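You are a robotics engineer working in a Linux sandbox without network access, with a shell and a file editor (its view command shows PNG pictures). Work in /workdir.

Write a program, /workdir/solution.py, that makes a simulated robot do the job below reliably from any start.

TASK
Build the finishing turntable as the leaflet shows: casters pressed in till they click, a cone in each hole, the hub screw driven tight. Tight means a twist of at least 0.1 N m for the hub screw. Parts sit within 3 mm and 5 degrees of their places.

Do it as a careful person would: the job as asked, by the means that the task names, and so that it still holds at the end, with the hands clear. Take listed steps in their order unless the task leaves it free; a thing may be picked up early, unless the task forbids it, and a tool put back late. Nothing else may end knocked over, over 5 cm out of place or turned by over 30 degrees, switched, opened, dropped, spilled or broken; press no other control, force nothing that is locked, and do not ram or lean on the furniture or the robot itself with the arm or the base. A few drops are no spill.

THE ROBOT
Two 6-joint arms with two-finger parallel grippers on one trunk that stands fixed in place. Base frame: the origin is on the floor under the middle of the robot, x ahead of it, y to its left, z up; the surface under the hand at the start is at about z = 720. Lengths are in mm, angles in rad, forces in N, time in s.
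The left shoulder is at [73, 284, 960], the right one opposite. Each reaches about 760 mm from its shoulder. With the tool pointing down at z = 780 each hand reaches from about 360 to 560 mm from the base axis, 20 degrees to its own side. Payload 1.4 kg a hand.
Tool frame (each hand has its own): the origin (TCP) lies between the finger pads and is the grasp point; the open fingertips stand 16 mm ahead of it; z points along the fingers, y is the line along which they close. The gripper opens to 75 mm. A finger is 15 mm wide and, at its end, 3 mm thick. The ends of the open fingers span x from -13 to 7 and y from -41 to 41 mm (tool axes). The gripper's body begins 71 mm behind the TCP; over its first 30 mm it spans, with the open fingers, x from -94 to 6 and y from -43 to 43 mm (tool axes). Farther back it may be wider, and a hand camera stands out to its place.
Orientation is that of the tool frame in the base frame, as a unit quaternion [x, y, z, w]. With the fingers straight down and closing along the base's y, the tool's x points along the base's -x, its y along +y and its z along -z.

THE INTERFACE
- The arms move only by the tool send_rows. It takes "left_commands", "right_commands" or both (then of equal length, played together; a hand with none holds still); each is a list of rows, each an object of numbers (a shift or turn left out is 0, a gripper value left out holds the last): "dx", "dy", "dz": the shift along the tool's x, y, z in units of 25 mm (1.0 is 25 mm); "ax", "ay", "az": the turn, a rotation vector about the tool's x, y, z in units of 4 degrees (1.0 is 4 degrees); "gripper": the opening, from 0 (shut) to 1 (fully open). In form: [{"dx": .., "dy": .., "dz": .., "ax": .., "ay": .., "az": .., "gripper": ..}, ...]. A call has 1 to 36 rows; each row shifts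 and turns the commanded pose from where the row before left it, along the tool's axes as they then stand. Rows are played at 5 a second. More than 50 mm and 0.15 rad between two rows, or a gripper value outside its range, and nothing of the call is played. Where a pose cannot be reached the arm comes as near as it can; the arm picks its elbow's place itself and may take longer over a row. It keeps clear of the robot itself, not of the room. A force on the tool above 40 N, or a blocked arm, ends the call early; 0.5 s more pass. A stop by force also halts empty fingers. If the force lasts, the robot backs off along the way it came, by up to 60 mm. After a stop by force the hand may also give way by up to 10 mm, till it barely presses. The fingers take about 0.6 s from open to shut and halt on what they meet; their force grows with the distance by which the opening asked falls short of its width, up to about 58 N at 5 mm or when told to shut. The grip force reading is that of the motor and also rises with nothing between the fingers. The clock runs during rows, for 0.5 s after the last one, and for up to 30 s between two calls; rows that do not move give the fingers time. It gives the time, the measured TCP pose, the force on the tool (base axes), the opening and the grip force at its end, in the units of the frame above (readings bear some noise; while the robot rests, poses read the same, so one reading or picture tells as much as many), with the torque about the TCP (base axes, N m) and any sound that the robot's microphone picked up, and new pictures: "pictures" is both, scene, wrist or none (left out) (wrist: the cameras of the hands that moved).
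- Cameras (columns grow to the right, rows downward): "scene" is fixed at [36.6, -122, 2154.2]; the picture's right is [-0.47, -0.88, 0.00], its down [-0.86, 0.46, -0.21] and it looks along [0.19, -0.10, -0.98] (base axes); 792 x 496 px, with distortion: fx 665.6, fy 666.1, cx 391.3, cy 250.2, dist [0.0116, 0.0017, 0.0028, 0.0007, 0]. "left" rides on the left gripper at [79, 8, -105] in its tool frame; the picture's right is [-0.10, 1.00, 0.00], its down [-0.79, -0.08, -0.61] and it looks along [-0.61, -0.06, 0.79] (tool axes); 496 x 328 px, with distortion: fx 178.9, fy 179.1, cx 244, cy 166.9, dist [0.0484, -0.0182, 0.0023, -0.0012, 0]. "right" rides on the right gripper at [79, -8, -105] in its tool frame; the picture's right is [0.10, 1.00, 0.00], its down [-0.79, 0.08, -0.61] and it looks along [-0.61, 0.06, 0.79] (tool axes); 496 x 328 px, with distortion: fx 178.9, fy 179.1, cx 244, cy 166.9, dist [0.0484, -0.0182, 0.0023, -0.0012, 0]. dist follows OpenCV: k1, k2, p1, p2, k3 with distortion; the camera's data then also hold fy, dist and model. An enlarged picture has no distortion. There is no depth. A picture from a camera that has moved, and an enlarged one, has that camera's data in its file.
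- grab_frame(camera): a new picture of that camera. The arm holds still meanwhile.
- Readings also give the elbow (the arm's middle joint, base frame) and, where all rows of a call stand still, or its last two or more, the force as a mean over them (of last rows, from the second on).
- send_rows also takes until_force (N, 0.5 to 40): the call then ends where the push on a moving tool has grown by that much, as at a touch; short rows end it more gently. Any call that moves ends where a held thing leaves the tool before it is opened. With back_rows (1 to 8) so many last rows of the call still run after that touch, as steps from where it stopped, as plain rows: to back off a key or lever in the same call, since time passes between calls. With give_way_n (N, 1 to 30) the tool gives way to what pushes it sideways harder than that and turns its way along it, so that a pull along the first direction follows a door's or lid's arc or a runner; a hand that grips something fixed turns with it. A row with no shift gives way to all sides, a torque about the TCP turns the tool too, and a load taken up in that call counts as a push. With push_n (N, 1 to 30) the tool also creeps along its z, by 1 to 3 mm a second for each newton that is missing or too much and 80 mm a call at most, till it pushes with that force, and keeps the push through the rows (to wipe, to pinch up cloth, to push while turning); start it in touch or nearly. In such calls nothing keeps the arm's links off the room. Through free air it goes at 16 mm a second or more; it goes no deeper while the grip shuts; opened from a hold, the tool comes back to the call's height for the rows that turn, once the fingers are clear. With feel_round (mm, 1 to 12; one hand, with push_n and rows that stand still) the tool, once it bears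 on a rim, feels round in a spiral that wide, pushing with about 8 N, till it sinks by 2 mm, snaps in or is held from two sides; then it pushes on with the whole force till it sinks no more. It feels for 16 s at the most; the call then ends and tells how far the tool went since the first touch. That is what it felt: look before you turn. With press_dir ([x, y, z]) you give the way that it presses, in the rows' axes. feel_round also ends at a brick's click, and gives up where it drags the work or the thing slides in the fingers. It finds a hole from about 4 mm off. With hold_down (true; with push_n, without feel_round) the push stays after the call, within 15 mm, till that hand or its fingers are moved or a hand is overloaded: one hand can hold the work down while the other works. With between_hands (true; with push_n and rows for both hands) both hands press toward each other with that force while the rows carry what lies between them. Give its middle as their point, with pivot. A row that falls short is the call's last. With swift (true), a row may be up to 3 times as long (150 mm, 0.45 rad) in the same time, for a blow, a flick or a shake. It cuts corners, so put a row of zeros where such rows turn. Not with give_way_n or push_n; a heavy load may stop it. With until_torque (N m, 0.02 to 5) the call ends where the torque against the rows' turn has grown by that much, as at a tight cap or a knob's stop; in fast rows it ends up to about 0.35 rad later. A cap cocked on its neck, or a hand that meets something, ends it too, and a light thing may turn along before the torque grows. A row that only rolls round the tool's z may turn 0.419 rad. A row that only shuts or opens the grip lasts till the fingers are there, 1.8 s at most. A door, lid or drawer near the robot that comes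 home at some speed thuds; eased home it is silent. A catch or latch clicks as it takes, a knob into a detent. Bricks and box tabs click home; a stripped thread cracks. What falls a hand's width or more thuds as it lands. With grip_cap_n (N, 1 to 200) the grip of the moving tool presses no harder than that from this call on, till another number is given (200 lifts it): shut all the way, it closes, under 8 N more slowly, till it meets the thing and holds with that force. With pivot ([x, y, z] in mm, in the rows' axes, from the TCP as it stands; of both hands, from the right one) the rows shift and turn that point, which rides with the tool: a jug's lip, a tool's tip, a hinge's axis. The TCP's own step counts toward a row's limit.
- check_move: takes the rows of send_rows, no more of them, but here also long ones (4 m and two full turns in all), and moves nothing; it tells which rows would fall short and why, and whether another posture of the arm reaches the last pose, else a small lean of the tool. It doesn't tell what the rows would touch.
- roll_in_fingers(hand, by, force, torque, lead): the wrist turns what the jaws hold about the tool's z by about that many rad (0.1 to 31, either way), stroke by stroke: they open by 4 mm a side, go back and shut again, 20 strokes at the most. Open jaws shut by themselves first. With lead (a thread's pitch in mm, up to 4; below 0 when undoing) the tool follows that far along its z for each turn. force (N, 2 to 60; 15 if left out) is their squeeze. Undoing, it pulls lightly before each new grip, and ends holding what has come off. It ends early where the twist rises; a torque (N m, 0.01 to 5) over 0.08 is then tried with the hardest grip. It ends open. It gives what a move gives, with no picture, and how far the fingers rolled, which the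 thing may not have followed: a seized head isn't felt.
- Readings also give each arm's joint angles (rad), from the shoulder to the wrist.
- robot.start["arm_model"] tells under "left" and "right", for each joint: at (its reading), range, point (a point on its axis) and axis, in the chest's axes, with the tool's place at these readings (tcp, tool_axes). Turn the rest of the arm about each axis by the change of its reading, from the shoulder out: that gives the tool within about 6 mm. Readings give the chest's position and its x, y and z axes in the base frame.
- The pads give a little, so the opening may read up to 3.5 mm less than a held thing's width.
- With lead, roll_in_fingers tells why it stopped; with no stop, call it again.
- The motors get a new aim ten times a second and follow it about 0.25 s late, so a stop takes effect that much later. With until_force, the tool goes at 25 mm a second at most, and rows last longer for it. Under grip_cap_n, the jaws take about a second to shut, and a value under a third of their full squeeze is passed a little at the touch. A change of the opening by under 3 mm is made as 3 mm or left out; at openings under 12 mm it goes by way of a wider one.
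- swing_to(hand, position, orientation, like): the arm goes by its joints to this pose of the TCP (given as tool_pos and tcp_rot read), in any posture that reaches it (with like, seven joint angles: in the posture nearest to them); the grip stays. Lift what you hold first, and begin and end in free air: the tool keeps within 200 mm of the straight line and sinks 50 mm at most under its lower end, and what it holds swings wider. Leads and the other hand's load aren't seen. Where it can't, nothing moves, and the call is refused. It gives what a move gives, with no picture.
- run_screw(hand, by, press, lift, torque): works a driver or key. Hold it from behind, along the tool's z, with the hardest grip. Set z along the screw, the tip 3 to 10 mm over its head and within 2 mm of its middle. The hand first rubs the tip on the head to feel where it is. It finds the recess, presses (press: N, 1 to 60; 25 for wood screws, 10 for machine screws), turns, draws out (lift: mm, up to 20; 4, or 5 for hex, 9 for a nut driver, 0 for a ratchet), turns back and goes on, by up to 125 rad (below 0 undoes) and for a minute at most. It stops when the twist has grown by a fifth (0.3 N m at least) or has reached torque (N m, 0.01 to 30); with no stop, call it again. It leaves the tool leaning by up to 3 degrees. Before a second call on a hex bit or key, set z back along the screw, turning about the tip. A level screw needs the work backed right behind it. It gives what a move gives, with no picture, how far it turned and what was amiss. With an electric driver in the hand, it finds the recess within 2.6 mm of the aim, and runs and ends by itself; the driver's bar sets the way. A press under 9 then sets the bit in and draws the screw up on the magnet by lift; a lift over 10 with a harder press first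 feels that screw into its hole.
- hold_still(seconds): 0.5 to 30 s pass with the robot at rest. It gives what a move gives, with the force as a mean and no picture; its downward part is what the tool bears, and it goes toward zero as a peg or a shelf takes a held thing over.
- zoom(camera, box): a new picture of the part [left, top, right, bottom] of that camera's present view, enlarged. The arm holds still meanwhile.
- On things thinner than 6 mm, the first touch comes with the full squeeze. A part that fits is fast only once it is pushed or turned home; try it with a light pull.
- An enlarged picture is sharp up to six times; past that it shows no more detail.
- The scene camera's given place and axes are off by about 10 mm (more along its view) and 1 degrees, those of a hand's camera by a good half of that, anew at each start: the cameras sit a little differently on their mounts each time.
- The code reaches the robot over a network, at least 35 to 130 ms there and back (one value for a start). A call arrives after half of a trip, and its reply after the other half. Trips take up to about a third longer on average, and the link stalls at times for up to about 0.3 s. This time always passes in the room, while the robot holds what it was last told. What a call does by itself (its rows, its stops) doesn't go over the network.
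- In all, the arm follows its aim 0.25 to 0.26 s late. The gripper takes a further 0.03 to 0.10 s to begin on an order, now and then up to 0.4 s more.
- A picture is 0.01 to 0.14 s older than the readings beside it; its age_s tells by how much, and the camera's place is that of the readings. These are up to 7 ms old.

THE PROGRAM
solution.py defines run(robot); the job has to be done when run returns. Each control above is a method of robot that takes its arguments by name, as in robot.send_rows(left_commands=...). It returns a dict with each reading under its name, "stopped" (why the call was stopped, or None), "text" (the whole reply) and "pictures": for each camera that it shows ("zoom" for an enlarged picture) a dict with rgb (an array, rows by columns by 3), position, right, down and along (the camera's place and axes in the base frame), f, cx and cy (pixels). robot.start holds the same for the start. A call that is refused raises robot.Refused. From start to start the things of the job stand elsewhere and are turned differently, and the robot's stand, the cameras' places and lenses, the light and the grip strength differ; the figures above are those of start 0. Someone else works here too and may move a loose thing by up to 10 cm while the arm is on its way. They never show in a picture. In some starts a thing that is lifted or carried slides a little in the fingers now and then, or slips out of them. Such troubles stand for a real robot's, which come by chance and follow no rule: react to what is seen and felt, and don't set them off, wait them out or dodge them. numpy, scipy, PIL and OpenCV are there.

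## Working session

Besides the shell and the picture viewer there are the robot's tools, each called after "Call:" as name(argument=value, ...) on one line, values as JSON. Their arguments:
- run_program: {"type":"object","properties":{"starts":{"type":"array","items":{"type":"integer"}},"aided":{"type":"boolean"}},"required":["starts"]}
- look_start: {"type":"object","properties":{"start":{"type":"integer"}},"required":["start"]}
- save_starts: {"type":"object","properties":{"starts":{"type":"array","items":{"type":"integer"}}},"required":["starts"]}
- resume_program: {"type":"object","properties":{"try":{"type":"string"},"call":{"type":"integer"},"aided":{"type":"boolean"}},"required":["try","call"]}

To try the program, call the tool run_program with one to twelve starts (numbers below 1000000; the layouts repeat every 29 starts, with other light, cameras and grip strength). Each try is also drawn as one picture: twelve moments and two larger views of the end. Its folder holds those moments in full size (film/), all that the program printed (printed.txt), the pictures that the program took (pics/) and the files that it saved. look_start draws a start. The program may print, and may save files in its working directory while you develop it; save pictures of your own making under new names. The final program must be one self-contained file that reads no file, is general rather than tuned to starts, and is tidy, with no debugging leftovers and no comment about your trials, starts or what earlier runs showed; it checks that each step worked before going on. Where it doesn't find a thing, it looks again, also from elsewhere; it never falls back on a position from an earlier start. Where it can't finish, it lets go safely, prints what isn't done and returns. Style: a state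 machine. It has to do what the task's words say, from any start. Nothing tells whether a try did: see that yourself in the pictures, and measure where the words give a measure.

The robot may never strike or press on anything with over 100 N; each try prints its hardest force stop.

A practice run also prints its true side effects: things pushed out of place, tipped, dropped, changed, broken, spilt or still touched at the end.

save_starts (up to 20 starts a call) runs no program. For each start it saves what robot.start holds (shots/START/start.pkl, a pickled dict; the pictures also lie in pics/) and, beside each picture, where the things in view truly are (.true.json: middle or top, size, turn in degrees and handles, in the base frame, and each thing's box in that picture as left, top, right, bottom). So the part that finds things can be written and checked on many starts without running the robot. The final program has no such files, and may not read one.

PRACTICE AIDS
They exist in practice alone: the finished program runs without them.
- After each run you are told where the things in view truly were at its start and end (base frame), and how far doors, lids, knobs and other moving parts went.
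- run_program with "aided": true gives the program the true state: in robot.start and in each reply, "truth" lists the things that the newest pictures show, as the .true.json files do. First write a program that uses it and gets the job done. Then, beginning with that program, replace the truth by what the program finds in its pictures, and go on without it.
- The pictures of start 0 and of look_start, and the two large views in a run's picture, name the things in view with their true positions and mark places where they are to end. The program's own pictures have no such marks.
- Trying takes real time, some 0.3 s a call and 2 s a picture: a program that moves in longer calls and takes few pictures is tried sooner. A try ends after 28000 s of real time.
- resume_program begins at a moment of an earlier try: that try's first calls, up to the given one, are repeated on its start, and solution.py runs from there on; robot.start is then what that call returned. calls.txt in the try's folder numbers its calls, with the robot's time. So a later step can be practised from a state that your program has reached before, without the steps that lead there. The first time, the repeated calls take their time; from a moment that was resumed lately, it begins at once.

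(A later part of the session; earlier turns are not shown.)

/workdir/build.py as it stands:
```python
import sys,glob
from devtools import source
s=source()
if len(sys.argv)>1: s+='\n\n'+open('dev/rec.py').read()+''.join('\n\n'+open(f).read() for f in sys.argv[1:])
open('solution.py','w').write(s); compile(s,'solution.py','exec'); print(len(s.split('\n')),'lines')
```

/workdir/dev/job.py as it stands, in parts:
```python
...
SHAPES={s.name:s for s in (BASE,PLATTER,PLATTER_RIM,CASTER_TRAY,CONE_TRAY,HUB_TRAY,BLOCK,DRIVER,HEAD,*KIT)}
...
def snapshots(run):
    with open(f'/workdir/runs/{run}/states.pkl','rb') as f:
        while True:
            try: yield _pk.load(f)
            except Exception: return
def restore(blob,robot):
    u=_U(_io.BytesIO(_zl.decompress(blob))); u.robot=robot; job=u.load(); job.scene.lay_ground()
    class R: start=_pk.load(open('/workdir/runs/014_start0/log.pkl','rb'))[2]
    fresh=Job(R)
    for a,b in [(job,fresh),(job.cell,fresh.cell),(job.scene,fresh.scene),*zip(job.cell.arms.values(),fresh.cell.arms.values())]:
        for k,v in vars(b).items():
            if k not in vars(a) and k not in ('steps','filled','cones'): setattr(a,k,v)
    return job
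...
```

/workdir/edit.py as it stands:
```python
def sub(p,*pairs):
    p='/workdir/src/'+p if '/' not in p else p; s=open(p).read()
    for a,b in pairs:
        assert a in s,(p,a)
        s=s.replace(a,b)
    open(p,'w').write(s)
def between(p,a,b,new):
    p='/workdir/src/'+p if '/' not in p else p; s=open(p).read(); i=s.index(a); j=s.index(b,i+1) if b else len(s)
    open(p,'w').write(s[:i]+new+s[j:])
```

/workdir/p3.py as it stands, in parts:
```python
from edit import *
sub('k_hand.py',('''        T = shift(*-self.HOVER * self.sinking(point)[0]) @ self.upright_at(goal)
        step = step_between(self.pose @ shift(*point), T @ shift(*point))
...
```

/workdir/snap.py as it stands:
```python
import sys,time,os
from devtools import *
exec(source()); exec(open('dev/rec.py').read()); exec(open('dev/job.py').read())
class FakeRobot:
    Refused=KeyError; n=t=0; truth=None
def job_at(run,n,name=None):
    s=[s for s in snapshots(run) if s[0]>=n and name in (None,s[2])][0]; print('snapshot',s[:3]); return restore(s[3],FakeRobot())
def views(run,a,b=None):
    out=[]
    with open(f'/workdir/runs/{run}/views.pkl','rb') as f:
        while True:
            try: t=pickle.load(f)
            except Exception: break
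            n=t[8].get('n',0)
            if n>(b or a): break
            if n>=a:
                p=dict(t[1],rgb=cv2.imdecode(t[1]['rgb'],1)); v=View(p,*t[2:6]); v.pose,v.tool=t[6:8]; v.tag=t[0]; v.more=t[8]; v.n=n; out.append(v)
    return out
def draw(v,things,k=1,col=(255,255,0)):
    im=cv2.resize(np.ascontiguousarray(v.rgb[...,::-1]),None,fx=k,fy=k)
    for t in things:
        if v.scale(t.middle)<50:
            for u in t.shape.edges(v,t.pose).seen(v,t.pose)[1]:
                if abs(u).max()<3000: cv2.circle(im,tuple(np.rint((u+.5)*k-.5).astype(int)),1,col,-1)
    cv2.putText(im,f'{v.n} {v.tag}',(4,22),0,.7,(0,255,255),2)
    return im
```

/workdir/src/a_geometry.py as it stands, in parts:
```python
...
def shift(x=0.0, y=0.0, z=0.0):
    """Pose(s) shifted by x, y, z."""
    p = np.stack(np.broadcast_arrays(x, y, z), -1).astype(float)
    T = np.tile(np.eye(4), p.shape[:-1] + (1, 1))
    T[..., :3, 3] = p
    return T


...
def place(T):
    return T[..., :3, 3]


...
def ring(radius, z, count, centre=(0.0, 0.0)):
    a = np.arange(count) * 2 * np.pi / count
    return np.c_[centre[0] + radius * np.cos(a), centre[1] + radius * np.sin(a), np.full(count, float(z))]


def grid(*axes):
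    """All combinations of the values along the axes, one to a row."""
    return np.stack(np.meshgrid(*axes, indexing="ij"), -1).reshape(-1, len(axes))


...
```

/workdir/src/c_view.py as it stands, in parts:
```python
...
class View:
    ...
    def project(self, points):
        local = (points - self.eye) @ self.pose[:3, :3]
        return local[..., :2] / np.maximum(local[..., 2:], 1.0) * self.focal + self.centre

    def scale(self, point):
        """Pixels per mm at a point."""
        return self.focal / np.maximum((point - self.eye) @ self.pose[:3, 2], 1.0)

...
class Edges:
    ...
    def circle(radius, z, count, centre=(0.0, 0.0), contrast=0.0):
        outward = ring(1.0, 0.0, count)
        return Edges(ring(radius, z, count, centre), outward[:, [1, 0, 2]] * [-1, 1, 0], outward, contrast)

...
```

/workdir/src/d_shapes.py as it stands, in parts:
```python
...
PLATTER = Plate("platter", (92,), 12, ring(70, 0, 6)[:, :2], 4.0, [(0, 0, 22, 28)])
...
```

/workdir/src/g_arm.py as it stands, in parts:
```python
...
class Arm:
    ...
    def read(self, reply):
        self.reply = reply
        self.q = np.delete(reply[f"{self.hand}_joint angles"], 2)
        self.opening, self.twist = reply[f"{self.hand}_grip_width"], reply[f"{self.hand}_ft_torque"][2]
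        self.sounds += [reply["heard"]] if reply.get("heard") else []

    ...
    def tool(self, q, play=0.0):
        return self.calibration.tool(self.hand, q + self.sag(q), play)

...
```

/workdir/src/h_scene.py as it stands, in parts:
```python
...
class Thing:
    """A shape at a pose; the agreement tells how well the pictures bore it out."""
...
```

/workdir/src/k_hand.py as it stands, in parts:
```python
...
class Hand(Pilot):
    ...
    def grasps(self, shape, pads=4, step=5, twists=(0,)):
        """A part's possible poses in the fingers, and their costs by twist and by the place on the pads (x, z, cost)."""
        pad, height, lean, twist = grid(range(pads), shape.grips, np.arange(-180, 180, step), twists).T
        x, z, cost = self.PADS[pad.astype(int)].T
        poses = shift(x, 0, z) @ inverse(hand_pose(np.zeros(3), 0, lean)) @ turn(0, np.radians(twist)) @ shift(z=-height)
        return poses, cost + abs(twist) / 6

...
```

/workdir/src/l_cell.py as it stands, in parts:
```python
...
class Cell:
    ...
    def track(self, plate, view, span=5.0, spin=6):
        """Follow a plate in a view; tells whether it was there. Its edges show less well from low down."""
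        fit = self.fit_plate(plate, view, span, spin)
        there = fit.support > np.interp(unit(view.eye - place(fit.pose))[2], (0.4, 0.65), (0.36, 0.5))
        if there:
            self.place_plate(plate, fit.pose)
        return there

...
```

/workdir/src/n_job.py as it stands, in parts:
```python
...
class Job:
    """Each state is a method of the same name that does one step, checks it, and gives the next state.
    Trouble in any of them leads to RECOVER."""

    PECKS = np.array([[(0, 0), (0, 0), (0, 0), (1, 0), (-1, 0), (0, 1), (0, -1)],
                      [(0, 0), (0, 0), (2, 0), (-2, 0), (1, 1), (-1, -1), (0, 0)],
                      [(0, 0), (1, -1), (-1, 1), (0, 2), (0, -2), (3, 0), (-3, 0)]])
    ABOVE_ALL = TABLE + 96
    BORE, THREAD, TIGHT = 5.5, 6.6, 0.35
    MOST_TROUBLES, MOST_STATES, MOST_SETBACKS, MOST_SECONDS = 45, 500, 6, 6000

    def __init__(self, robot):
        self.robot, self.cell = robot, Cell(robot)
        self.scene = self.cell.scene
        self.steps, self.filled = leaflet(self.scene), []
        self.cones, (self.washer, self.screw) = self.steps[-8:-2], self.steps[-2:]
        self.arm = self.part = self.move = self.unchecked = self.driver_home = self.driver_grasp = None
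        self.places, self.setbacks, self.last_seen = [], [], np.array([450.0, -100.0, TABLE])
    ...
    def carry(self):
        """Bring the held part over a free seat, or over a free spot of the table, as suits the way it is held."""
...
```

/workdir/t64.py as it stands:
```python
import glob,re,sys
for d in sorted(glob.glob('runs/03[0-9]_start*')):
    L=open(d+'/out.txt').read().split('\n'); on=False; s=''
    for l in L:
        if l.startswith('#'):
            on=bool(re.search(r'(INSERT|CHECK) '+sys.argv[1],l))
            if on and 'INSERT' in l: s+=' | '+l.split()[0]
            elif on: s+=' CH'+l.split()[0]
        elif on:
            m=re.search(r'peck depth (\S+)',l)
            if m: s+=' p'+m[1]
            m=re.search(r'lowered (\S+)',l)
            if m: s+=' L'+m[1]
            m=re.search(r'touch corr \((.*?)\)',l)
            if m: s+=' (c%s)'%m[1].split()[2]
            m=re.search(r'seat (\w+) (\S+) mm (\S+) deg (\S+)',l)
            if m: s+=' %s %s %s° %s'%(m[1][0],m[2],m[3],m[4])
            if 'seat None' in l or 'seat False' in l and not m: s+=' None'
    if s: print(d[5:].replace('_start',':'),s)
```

```bash
cd /workdir; awk '/^#/{n=substr($1,2)+0} n>=912 && n<=951' runs/033_start1/out.txt | cut -c1-150 | head -50; python t64.py washer | cut -c1-200; python w.py 033_start1:797-799,808-809,864-865 2>&1 | tail -1; cat w.py
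```

```text
#912 1412s cpu215 RECOVER washer 2
#917 1418s cpu215 CARRY washer 2
    held 0.85 (-1.6 0.2 11.0) lean -1.3 -0.6 h 2.7 w 32.8
    plan 0s right cost 11.1 seat(435 -93 784) t0 slant 2/2 open 32.8
    plate platter 0.78 sight 0.77 (0.1 -1.2 -1.2 -0.2) #920
#920 1424s cpu216 INSERT washer 2
    held 0.81 (-1.6 0.1 11.0) lean -1.5 -0.6 h 2.6 w 32.8
    plate platter 0.75 sight 0.80 (0.1 -0.6 0.5 -0.3) #923
    steer 1 (0.6 1.1 -1.7) -> (-0.1 0.1 -2.1) tilt 0.3 J3 1.19
    peck depth -3.0 #925
    held 0.83 (-1.6 0.2 11.0) lean -1.5 -0.7 h 2.6 w 32.8
    plate platter 0.75 sight 0.79 (-0.0 -0.0 0.1 -0.2) #927
    touch corr (1.9 -0.4 -2.8) miss (5.3 6.7)
    plate platter 0.75 sight 0.80 (-0.0 0.4 0.7 1.1) #929
    steer 5 (-1.4 1.6 1.9) -> (1.7 1.3 2.2) tilt 1.2 J3 1.24
    peck depth 2.0 #938
    plate platter 0.73 sight 0.77 (0.2 0.3 0.0 -0.6) #940
    steer 5 (3.7 -2.0 -0.2) -> (-0.5 0.2 0.4) tilt 0.2 J3 1.24
    peck depth 2.7 #948
    lowered 0.8 #948
#951 1463s cpu217 CHECK washer 2
    plate platter 0.77 sight 0.91 (-0.1 -0.9 -1.5 0.3) #953
    plate platter 0.73 sight 0.94 (-0.2 2.4 1.4 -0.3) #956
    seat True 1.5 mm 0.5 deg 0.73  (435 -93 788) T(438 -97 788)t0
030:10  | #827 p-0.1 p3.8 CH#848 T 0.9 2.7° 0.51
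030:11  | #821 p-0.2 (c-0.1) p1.7 p1.1 p1.8 p1.8 p-0.6 (c-0.2) p0.2 (c-0.2) p0.3 (c-0.3) | #897 p0.5 p2.5 CH#919 T 1.3 0.6° 0.69
030:25  | #706 | #712 | #718 | #746 p0.9 (c-0.2) | #762 p0.5 (c-0.4) p3.1 CH#784 CH#794 CH#805 CH#816 CH#827 CH#838 CH#849 CH#860 CH#871 CH#882
030:6  | #765 p1.1 (c-0.4) p0.8 (c1.2) p-0.7 (c-0.1) p3.3 CH#801 T 0.8 0.2° 0.78
031:12  | #1069 p-0.5 (c-0.5) p3.7 L0.2 CH#1089 T 1.0 1.1° 0.70
031:15  | #690 p0.4 (c-0.1) p3.0 L-0.6 CH#710 T 1.0 0.2° 0.69
031:17  | #717 p0.4 (c-0.1) p0.6 (c1.1) p0.2 (c0.5) p-1.0 (c-0.2) p3.6 L-0.5 CH#762 T 0.6 0.5° 0.74
031:22  | #898 p-1.1 (c-0.6) p2.1 p2.1 p3.0 L0.3 CH#936 T 1.1 0.3° 0.74
031:3  | #714 p-0.4 (c-1.0) | #740 p-1.1 (c-1.0) p4.6 L0.0 CH#765 T 0.5 0.5° 0.75
031:4  | #1096 | #1104 p1.0 (c-0.7) p2.5 L-0.1 CH#1125 T 0.7 0.7° 0.64
033:1  | #722 p0.2 (c-0.8) p4.6 L-1.4 CH#745 F 4.3 5.5° 0.46 | #768 p0.1 (c-0.4) p0.5 (c0.3) p0.7 (c0.1) p-0.7 (c0.1) p-0.4 (c-0.5) p0.3 (c-0.1) p0.2 (c-0.5) p-0.2 (c-0.6) | #850 p0.5 (c-0.7) p0.1 (c0
033:14  | #767 p1.3 (c-0.1) p0.1 (c-0.1) p-0.6 (c-0.1) p0.1 (c-0.3) p2.6 L-0.3 CH#818 T 0.6 1.2° 0.66
033:16  | #877 p-0.9 (c-0.5) p3.6 L0.2 CH#895 T 1.2 1.2° 0.67
033:18  | #686 p-0.1 (c-0.4) p1.1 p-0.1 (c-0.6) p0.4 (c-0.5) p2.1 p-0.5 (c0.0) p-0.3 (c-0.6) p3.4 L-0.5 CH#768 T 0.9 0.2° 0.76
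033:20  | #707 p0.9 (c-0.0) p1.9 p3.9 L-0.6 CH#736 T 0.5 0.2° 0.80
033:23  | #666 p0.6 (c-0.6) p3.0 L-0.8 CH#689 T 0.8 0.4° 0.77
033:24  | #765 p0.0 (c-0.4) p3.3 L-0.5 CH#789 T 0.8 0.5° 0.73
033:26  | #851 p-0.3 (c-0.2) p1.2 p1.1 p1.2 p3.4 L-0.2 CH#885 T 1.5 0.6° 0.59
033:27  | #688 p0.8 (c0.0) | #703 p0.4 (c-0.1) | #717 p0.3 | #759 p0.2 (c-0.4) p3.0 L-0.9 CH#780 T 0.5 0.3° 0.73
033:28  | #838 p0.2 (c-0.5) p3.0 L-0.6 CH#863 T 1.2 0.7° 0.74
033:4  | #656 p-0.1 (c-0.5) p1.5 p0.4 (c-0.5) p2.4 L-0.6 CH#701 T 0.5 0.4° 0.80
exec(open('snap.py').read())
# w.py START:a-b,c ... : views with the held part drawn
ims=[]; cols=int(os.environ.get('COLS',5)); W=1960//cols if cols>4 else 496
for spec in sys.argv[1:]:
    run,ns=spec.split(':'); run=run if '_' in run else open('batch').read().strip()+'_start'+run
    for part in ns.split(','):
        a,b=map(int,(part+'-'+part).split('-')[:2])
        for v in views(run,a,b):
            h=v.more.get('held'); v.tag=run[9:]+v.tag[:5]
            ims.append(cv2.resize(draw(v,[Thing(SHAPES[h[0]],v.tool@h[1])] if h else []),(W,W*328//496),interpolation=cv2.INTER_AREA))
while len(ims)%cols: ims.append(ims[0]*0)
cv2.imwrite('view/a.png',np.vstack([np.hstack(ims[i:i+cols]) for i in range(0,len(ims),cols)]))
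```

```bash
cd /workdir; cat > t73.py <<'E'
exec(open('snap.py').read())
ims=[]
for spec in sys.argv[2:]:
    run='033_start'+sys.argv[1]; n=int(spec)
    job=restore([s for s in snapshots(run) if s[0]<n][-1][3],FakeRobot())
    vs=views(run,n,n+3)[:2]
    job.cell.track(PLATTER,vs[1],10,12); P=job.scene.fixtures[PLATTER].pose
    for v in vs:
        h=v.more['held']; im=draw(v,[Thing(SHAPES[h[0]],v.tool@h[1])],1)
        for r,z in((22,28),(10,32),(22,12)):
            for u in v.project(carry(P,ring(r,z,60))): cv2.circle(im,tuple(np.rint(u).astype(int)),1,(0,0,255),-1)
        c=v.project(place(P@shift(z=30))); k=v.scale(place(P))*40
        ims.append(cv2.warpAffine(im,np.array([[200/k,0,200-c[0]*200/k],[0,200/k,200-c[1]*200/k]]),(400,400),flags=cv2.INTER_CUBIC))
cv2.imwrite('view/a.png',np.vstack([np.hstack(ims[i:i+4]) for i in range(0,len(ims),4)]))
E
python t73.py 1 797 807 864 870
```

```text
(no output)
```

View /workdir/view/a.png

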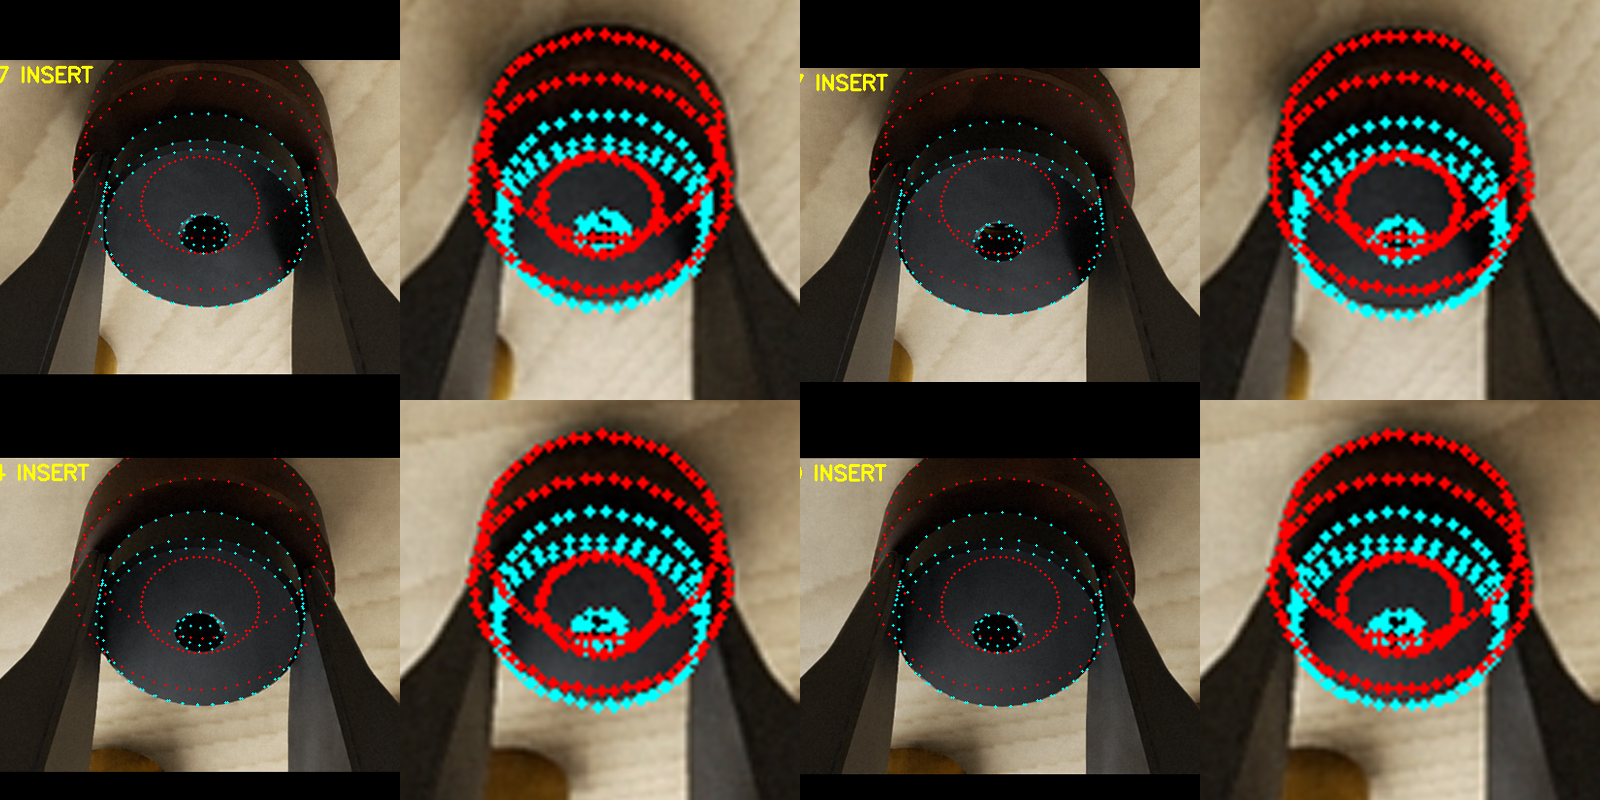

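```bash
cd /workdir; cat src/m_plan.py; awk '/^#/{n=substr($1,2)+0} /robot.s body/{print n}' runs/033_start16/out.txt; grep -B8 -A8 "robot's body" runs/033_start16/out.txt | cut -c1-170
```

```text
# ---------------------------------------------------------------- planning

EASY, WORTH_A_DETOUR, SETTING_DOWN, DEAD_END = 7.0, 16.0, 6.0, 200.0
Push = namedtuple("Push", "cost arm pose")


def cheapest(options):
    return min(options, key=lambda option: option.cost, default=None)


def plan_move(cell, part, takings, seats, impatience):
    """The best next move for a part, given some arms' ways to take it: into one of the seats, the far
    ones first, or onto the table as a step toward them, which costs so much more. None if there is no such move."""
    takings = {arm: ways for arm, ways in takings.items() if len(ways.costs)}
    if not takings:
        return None
    origin = shoulder(min(takings, key=lambda arm: takings[arm].costs.min()).side)
    least, moves = min(ways.costs.min() for ways in takings.values()), []
    for rank, seat in enumerate(sorted(seats, key=lambda seat: -length(seat.middle - origin))):
        for arm, ways in takings.items():
            moves += arm.transfers(part, ways, ways_round(seat.pose), 0.5 * rank, seat)
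        if moves and cheapest(moves).cost < least + EASY:
            break
    if not moves or cheapest(moves).cost > least + WORTH_A_DETOUR + impatience:
        moves += detours(cell, part, takings, seats, impatience)
    return cheapest(moves)


def detours(cell, part, takings, seats, impatience=0.0):
    """Each arm's best way to set a part down on the table, with a view to the moves that must follow."""
    shape = part.shape
    spots = cell.scene.free_spots(part, (part.middle + seats[0].middle) / 2, 6)
    if not len(spots):
        return []
    spot, heading, tilt = grid(range(len(spots)), range(0, 360, 30), shape.stages).T
    rests = leaning(np.c_[spots[spot], np.zeros(len(spot))], heading, tilt) @ shift(z=-shape.middle[0, 2])
    rests[:, 2, 3] += TABLE - shape.hulls(rests)[0][..., 2].min(1)
    rests, goals = spun(rests, [0, 180]), np.concatenate([ways_round(seat.pose)[::2] for seat in seats[::2]])
    tables = []
    for arm in cell.arms.values():
        grasps, pad_cost = arm.grasps(shape, 2, 10)
        there = arm.ease_table(rests, grasps, shape.width + 14, [part])[1].reshape(len(grasps), -1, 2).min(2)
        tables.append((there, pad_cost, arm.ease_table(goals, grasps, shape.width + arm.RELEASE, [part], seated=True)[1].min(1)))
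    there, pad_cost, home = (np.concatenate(column) for column in zip(*tables))
    stop = SETTING_DOWN + 3.0 * (tilt == 0) * (shape in (CONE, CASTER))
    further = np.full(len(tilt), DEAD_END)
    for _ in range(3):
        onward = np.minimum(home, (there + further).min(1))
        further = np.minimum(stop + (there + (pad_cost + onward)[:, None]).min(0), DEAD_END)
    return [move for arm, ways in takings.items() for move in arm.transfers(part, ways.thinned(), rests, np.repeat(further, 2) + impatience)]


def plan_shedding(cell, arm):
    """A way to bring the held part down to the table anyhow, as near to one of its rests as the hand allows."""
    part = Thing(arm.held.shape, arm.pose @ arm.held.pose)
    spots = np.r_[cell.scene.free_spots(part, part.middle, 8), [part.middle[:2]]]
    spot, yaw, pitch = grid(range(len(spots)), range(0, 360, 30), range(-40, 56, 4)).T
    T = hand_pose(np.c_[spots[spot], np.zeros(len(spot))], yaw, pitch)
    fingers, opening = FINGERS.spheres(arm.opening), part.shape.width + arm.RELEASE
    T[:, 2, 3] = TABLE + 1 - np.minimum(arm.held.shape.hulls(T @ arm.held.pose)[0][..., 2].min(1),
                                        (carry(T, fingers[:, :3])[..., 2] - fingers[:, 3]).min(1))
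    costs = arm.ease(T, opening) + abs(tilt_of(T @ arm.held.pose)[:, None] - part.shape.stages).min(1)
    return Transfer(arm, costs.min(), arm.holding()[0], T[costs.argmin()], None)


def plan_push(arm, point):
    """The best pose for pressing down on a point with the shut fingertips."""
    yaw, pitch = grid(np.arange(0, 360, 15), np.arange(-10, 31, 5)).T
    T = hand_pose(point, yaw, pitch) @ shift(*-arm.FINGERTIPS)
    cost = arm.ease(raised(T, 6), 0) + (pitch / 8) ** 2 + 0.5 * length(joints_for(arm.side, T) - arm.q)
    return Push(cost.min(), arm, T[cost.argmin()])


def driver_cost(arm, T, opening, strain=0.0):
    """The cost of tool poses for working with the driver, which may be pressed down with a force (N)."""
    q, fine = arm.reaches(T, 0.02)
    cost = np.full(len(T), np.inf)
    if fine.any():
        q = q[fine]
        pressed = q + arm.jacobian(q, [0, 0, 0])[..., 5] * -1e-3 * strain / arm.STIFFNESS
        gaps = np.minimum(arm.clearance(q, opening), arm.clearance(pressed, opening))
        cost[fine] = arm.awkwardness(q) + np.where(gaps > 2, 0.04 * np.maximum(15 - gaps, 0) ** 2, np.inf)
    return cost


def plan_driving(arm, takings, top):
    """The best way to stand the driver on the screw's top, given some ways to take it."""
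    T = spun(placed(np.eye(4), top), np.arange(0, 360, 10)) @ inverse(takings.grasps)[:, None]
    flat = T.reshape(-1, 4, 4)
    costs = driver_cost(arm, flat, DRIVER.width, 20.0) + np.where(arm.reaches(raised(flat, 30), 0.0)[1], 0, np.inf)
    costs = costs.reshape(T.shape[:2]) + takings.costs[:, None]
    if not np.isfinite(costs).any():
        return []
    row, column = np.unravel_index(costs.argmin(), costs.shape)
    return [Transfer(arm, costs[row, column], takings[row], T[row, column], None)]


def driver_takings(arm, driver):
    """Ways to take the driver by its body from the side and to draw it out of its block."""
    height, pitch, heading = grid(DRIVER.grips, range(40, 76, 5), range(0, 360, 90)).T
    grasps = inverse(shift(z=height) @ hand_pose(np.zeros(3), heading, pitch) @ shift(z=-2))
    T = driver.pose @ inverse(grasps)
    costs = driver_cost(arm, T, 60) + ((pitch - 55) / 15) ** 2 + 3 * (heading % 180 > 0)
    for other in (raised(T, DRIVER.DRAW), T @ shift(z=-DRIVER.APPROACH)):
        q, fine = arm.reaches(other, 0.0)
        costs += np.where(fine, 0.5 * arm.awkwardness(q), np.inf)
    return Takings(costs, grasps, T, np.full(len(T), arm.FULL_OPENING))[np.isfinite(costs)]
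907
    found 1s screw(334 42 724)t81 a1.34 
#907 1544s cpu255 PLAN screw 1
    plan 0s right cost 13.6 seat(455 103 783) t0 slant 41/40 open 24.8
#907 1544s cpu255 TAKE screw 1
    reloc (-0.0 1.3 1.0)
    reloc (-2.6 -0.4 -0.0)
    steer 4 (-1.5 0.3 -3.0) -> (0.9 -0.2 0.0)  J3 2.16
    grip 9.4
TAKE: the right arm was stopped: row 2 (row 2: the arm would meet the robot's body; short by 7.0 mm and 0.0 rad)
#919 1569s cpu256 RECOVER screw 1
#925 1576s cpu256 CARRY screw 1
    held 0.71 (1.3 -0.0 12.1) lean 39.5 -0.0 h 18.6 w 9.4
    plan 0s right cost 4.8 seat(455 103 783) t0 slant 40/40 open 9.4
    plate platter 0.69 sight 0.72 (0.2 -2.0 -0.3 -1.1) #929
#929 1585s cpu256 INSERT screw 1
    held 0.73 (1.4 0.0 12.1) lean 39.3 -0.0 h 18.5 w 9.4
    plate platter 0.64 sight 0.71 (0.4 1.0 -1.5 -0.6) #932
```

```bash
cd /workdir; python - <<'E'
from edit import *
sub('k_hand.py',("""        pad, height, lean, twist = grid(range(pads), shape.grips, np.arange(-180, 180, step), twists).T
""","""        ways = grid(range(pads), shape.grips, np.arange(-180, 180, step), twists)
        pad, height, lean, twist = ways[(ways[:, 1] == shape.grips[0]) | (abs(ways[:, 2]) > 45)].T
"""),("""        \"\"\"A part's possible poses in the fingers, and their costs by twist and by the place on the pads (x, z, cost).\"\"\"
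""","""        \"\"\"A part's possible poses in the fingers, and their costs by twist and by the place on the pads (x, z, cost).
        From its top, it is taken at its first height only.\"\"\"
"""))
E
for d in runs/03[0-3]_*; do awk -v d=$d '/^#/{t=$2; s=$4} /^    grip/{g++; gt=t} /slipped out/{printf "%s lift %d (grip at %s) t %s %s\n", d, g, gt, t, $2} END{}' $d/out.txt; done; echo; for d in runs/03[0-3]_*; do echo -n "$(grep -c '^    grip' $d/out.txt) "; done
```

```text
runs/030_start10 lift 14 (grip at 1187s) t 1205s cone
runs/030_start9 lift 6 (grip at 550s) t 564s caster
runs/031_start12 lift 8 (grip at 954s) t 976s platter
runs/031_start12 lift 9 (grip at 990s) t 1010s platter
runs/031_start14 lift 2 (grip at 254s) t 287s caster
runs/031_start8 lift 4 (grip at 385s) t 404s caster
runs/033_start14 lift 5 (grip at 503s) t 536s caster
runs/033_start28 lift 1 (grip at 142s) t 155s caster
runs/033_start28 lift 2 (grip at 170s) t 189s caster
runs/033_start28 lift 7 (grip at 598s) t 647s caster
runs/033_start28 lift 8 (grip at 670s) t 704s caster
runs/033_start4 lift 17 (grip at 1156s) t 1180s screw
runs/033_start5 lift 14 (grip at 1195s) t 1221s cone

15 18 19 17 5 9 6 17 20 19 6 5 22 12 19 20 14 19 5 18 20 6 0 18 24 20 17 20 20 18 18 19 22 19 15 
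```

```bash
cd /workdir; cp -r src bak/src_034; python build.py dev/job.py; echo 033_start20 > resume.txt; grep -n "^#8[0-9][0-9]" runs/033_start20/out.txt | head; sed -n '835,838p' runs/033_start20/calls.txt | cut -c1-150
```

```text
3281 lines
481:#805 1444s cpu254 CARRY screw 1
485:#810 1456s cpu255 INSERT screw 1
497:#835 1486s cpu256 CHECK screw 1
501:#843 1499s cpu256 CHOOSE  0
502:#843 1499s cpu256 FETCH_DRIVER  0
505:#855 1525s cpu257 SEAT_BIT  0
509:#862 1546s cpu258 RECOVER  0
510:#864 1548s cpu258 SEAT_BIT  0
526:#894 1635s cpu262 RECOVER  0
527:#896 1637s cpu262 SEAT_BIT  0
835 1485.9 s send_rows
836 1492.7 s send_rows
837 1493.5 s swing_to
838 1493.6 s zoom
```

Call:
resume_program(try="033_start20", call=835, aided=true)

```text
start 20: the program ran to its end; ended at 1779 s after 156 calls; force stops 0; side effects: none; picture: runs/034_start20/film.png
truly, at the start (base frame, mm): turntable base middle [532.0, 23.0, 753.0], turned 95.0 degrees; bronze sleeve middle [284.0, 195.0, 761.0], turned 126.0 degrees; turntable platter middle [501.0, 267.0, 734.0], turned -53.0 degrees; hub washer middle [333.0, 86.0, 724.0], turned 128.0 degrees; painting cone middle [343.0, -329.0, 743.0], turned 92.0 degrees; painting cone middle [238.0, -188.0, 743.0], turned 77.0 degrees; painting cone middle [334.0, -48.0, 743.0], turned 157.0 degrees; painting cone middle [564.0, -340.0, 743.0], turned -130.0 degrees; painting cone middle [243.0, -99.0, 743.0], turned 112.0 degrees; painting cone middle [385.0, -277.0, 743.0], turned -163.0 degrees; ball caster middle [274.0, 35.0, 732.0], turned -84.0 degrees; ball caster middle [264.0, -28.0, 732.0], turned 36.0 degrees; ball caster middle [450.0, -418.0, 732.0], turned 12.0 degrees; ball caster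 middle [408.0, -127.0, 732.0], turned 115.0 degrees; ball caster middle [384.0, 8.0, 732.0], turned -38.0 degrees; ball caster middle [611.0, -268.0, 732.0], turned 22.0 degrees
truly, at the end (base frame, mm): turntable base middle [529.0, 21.0, 753.0], turned 94.0 degrees; bronze sleeve middle [529.0, 21.0, 764.0], turned -162.0 degrees; turntable platter middle [528.0, 21.0, 769.0], turned -73.0 degrees; hub washer middle [529.0, 21.0, 788.0], turned 128.0 degrees; painting cone middle [460.0, 36.0, 782.0], turned 133.0 degrees; painting cone middle [480.0, -30.0, 782.0], turned -84.0 degrees; painting cone middle [576.0, 72.0, 782.0], turned 172.0 degrees; painting cone middle [596.0, 6.0, 782.0], turned -91.0 degrees; painting cone middle [549.0, -46.0, 782.0], turned -149.0 degrees; painting cone middle [508.0, 88.0, 782.0], turned -127.0 degrees; ball caster middle [533.0, -43.0, 743.0], turned -124.0 degrees; ball caster middle [476.0, -15.0, 743.0], turned 3.0 degrees; ball caster middle [586.0, -7.0, 743.0], turned 61.0 degrees; ball caster middle [582.0, 57.0, 743.0], turned 108.0 degrees; ball caster middle [471.0, 49.0, 743.0], turned -6.0 degrees; ball caster middle [524.0, 85.0, 743.0], turned 49.0 degrees
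```

```bash
cd /workdir; grep -v "plate platter\|pin " runs/034_start20/out.txt | cut -c1-140 | head -70
```

```text
resumed 835 1485.9 1485.9 CHECK
#835 1486s cpu3 CHECK screw 1
    seat False 3.7 mm 19.9 deg 0.68  (534 24 794) 
the screw doesn't sit in its place
#843 1499s cpu3 PLAN screw 1
    plan 0s left cost 5.2 seat(534 24 784) t0 slant 23/40 open 24.8
#843 1499s cpu4 TAKE screw 1
    reloc (-0.7 -1.7 1.0)
    reloc (-1.0 0.3 -0.1)
    steer 5 (-0.2 2.8 -8.0) -> (0.4 0.5 -2.0)  J3 1.03
    grip 9.5
#855 1515s cpu4 STRAIGHTEN screw 1
    screw foot (531.6 24.3 786.2) #856
    steer 3 (2.0 -1.1 3.3) -> (-0.1 -1.3 1.5) tilt 0.3 J3 1.51
    screw foot (532.9 23.9 783.0) #863
    started True 10.2 #864
#867 1532s cpu4 CHECK screw 1
    seat True 0.6 mm 1.0 deg 0.66  (533 24 793) 
#875 1542s cpu5 CHOOSE  0
#875 1542s cpu5 FETCH_DRIVER  0
    steer 2 (2.1 1.8 -0.6) -> (0.0 0.5 0.6)  J3 1.60
    grip 41.8
#885 1565s cpu5 SEAT_BIT  0
    bit 0.51 vs guess (3.9 1.6 1.2) miss (1.2 2.3 26.7) tilt 1.5
    steer 5 (0.2 1.2 -2.2) -> (1.7 1.7 -0.9) tilt 0.2 J3 1.26
    bit 0.50 vs guess (-1.7 0.2 0.5) miss (-0.9 -1.8 7.4) tilt 1.5
    steer 5 (2.6 3.0 -1.4) -> (0.3 -0.7 -2.8) tilt 1.2 J3 1.26
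    bit 0.51 vs guess (0.8 -0.1 0.0) miss (2.3 1.8 7.7) tilt 1.1
    bit 0.46 vs guess (0.8 -0.9 0.5) miss (-1.6 -0.6 -1.1) tilt 2.4
    steer 2 (2.3 1.3 2.4) -> (0.2 0.5 0.5) tilt 1.7 J3 1.27
    bit 0.50 vs guess (-0.2 -0.2 0.1) miss (3.2 1.1 7.8) tilt 1.0
    bit 0.48 vs guess (0.5 1.7 -0.1) miss (-1.0 -0.9 -0.8) tilt 2.0
    steer 3 (2.8 0.5 0.9) -> (-0.3 0.5 -0.5) tilt 1.0 J3 1.27
    bit 0.53 vs guess (0.7 0.5 1.7) miss (3.7 1.3 8.3) tilt 0.9
    bit 0.38 vs guess (-0.5 0.0 -1.2) miss (-0.1 -0.6 -1.6) tilt 1.9
#952 1704s cpu12 DRIVE  0
#973 1734s cpu12 RETURN_DRIVER  0
    steer 1 (1.1 2.9 -2.9) -> (0.5 1.0 -3.3) tilt 1.4 J3 1.41
#982 1757s cpu13 CHOOSE  0
#982 1757s cpu13 REVIEW  0
    seat True 1.4 mm 1.5 deg 0.69 (1.0 1.0) (599 7 783) T(596 6 782)t0
    seat True 0.3 mm 0.7 deg 0.66 (1.0 1.0) (579 74 782) T(576 72 782)t0
    seat True 0.4 mm 0.6 deg 0.68 (0.8 1.0) (510 89 782) T(508 88 782)t0
    seat True 1.1 mm 0.4 deg 0.64 (0.6 1.0) (463 38 782) T(460 36 782)t0
    seat True 0.6 mm 2.0 deg 0.72 (0.6 1.0) (484 -29 783) T(480 -30 782)t0
    seat True 1.7 mm 0.3 deg 0.65 (0.9 1.0) (552 -44 783) T(549 -46 782)t0
#988 1772s cpu14 CHOOSE  0
#988 1772s cpu14 FINISH  0
The turntable is built.
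END t 1779 calls 990 cpu 14 mem 146
END wall 37 min
END painting cone (460 36 782)t0 (480 -30 782)t0 (576 72 782)t0 (596 6 782)t0 (549 -46 782)t0 (508 88 782)t0
END ball caster (533 -43 743)t0 (476 -15 743)t0 (586 -7 743)t0 (582 57 743)t0 (471 49 743)t0 (524 85 743)t0
END bronze sleeve (529 21 764)t0
END hub washer (529 21 788)t0
END hub screw 
END turntable platter (528 21 769)t0
END turntable base (529 21 753)t0
END []
```

```bash
cd /workdir; sed -i 's/45, 500, 6, 6000/45, 500, 6, 3600/' src/n_job.py; python build.py dev/job.py; echo 035 > batch
```

```text
3281 lines
```

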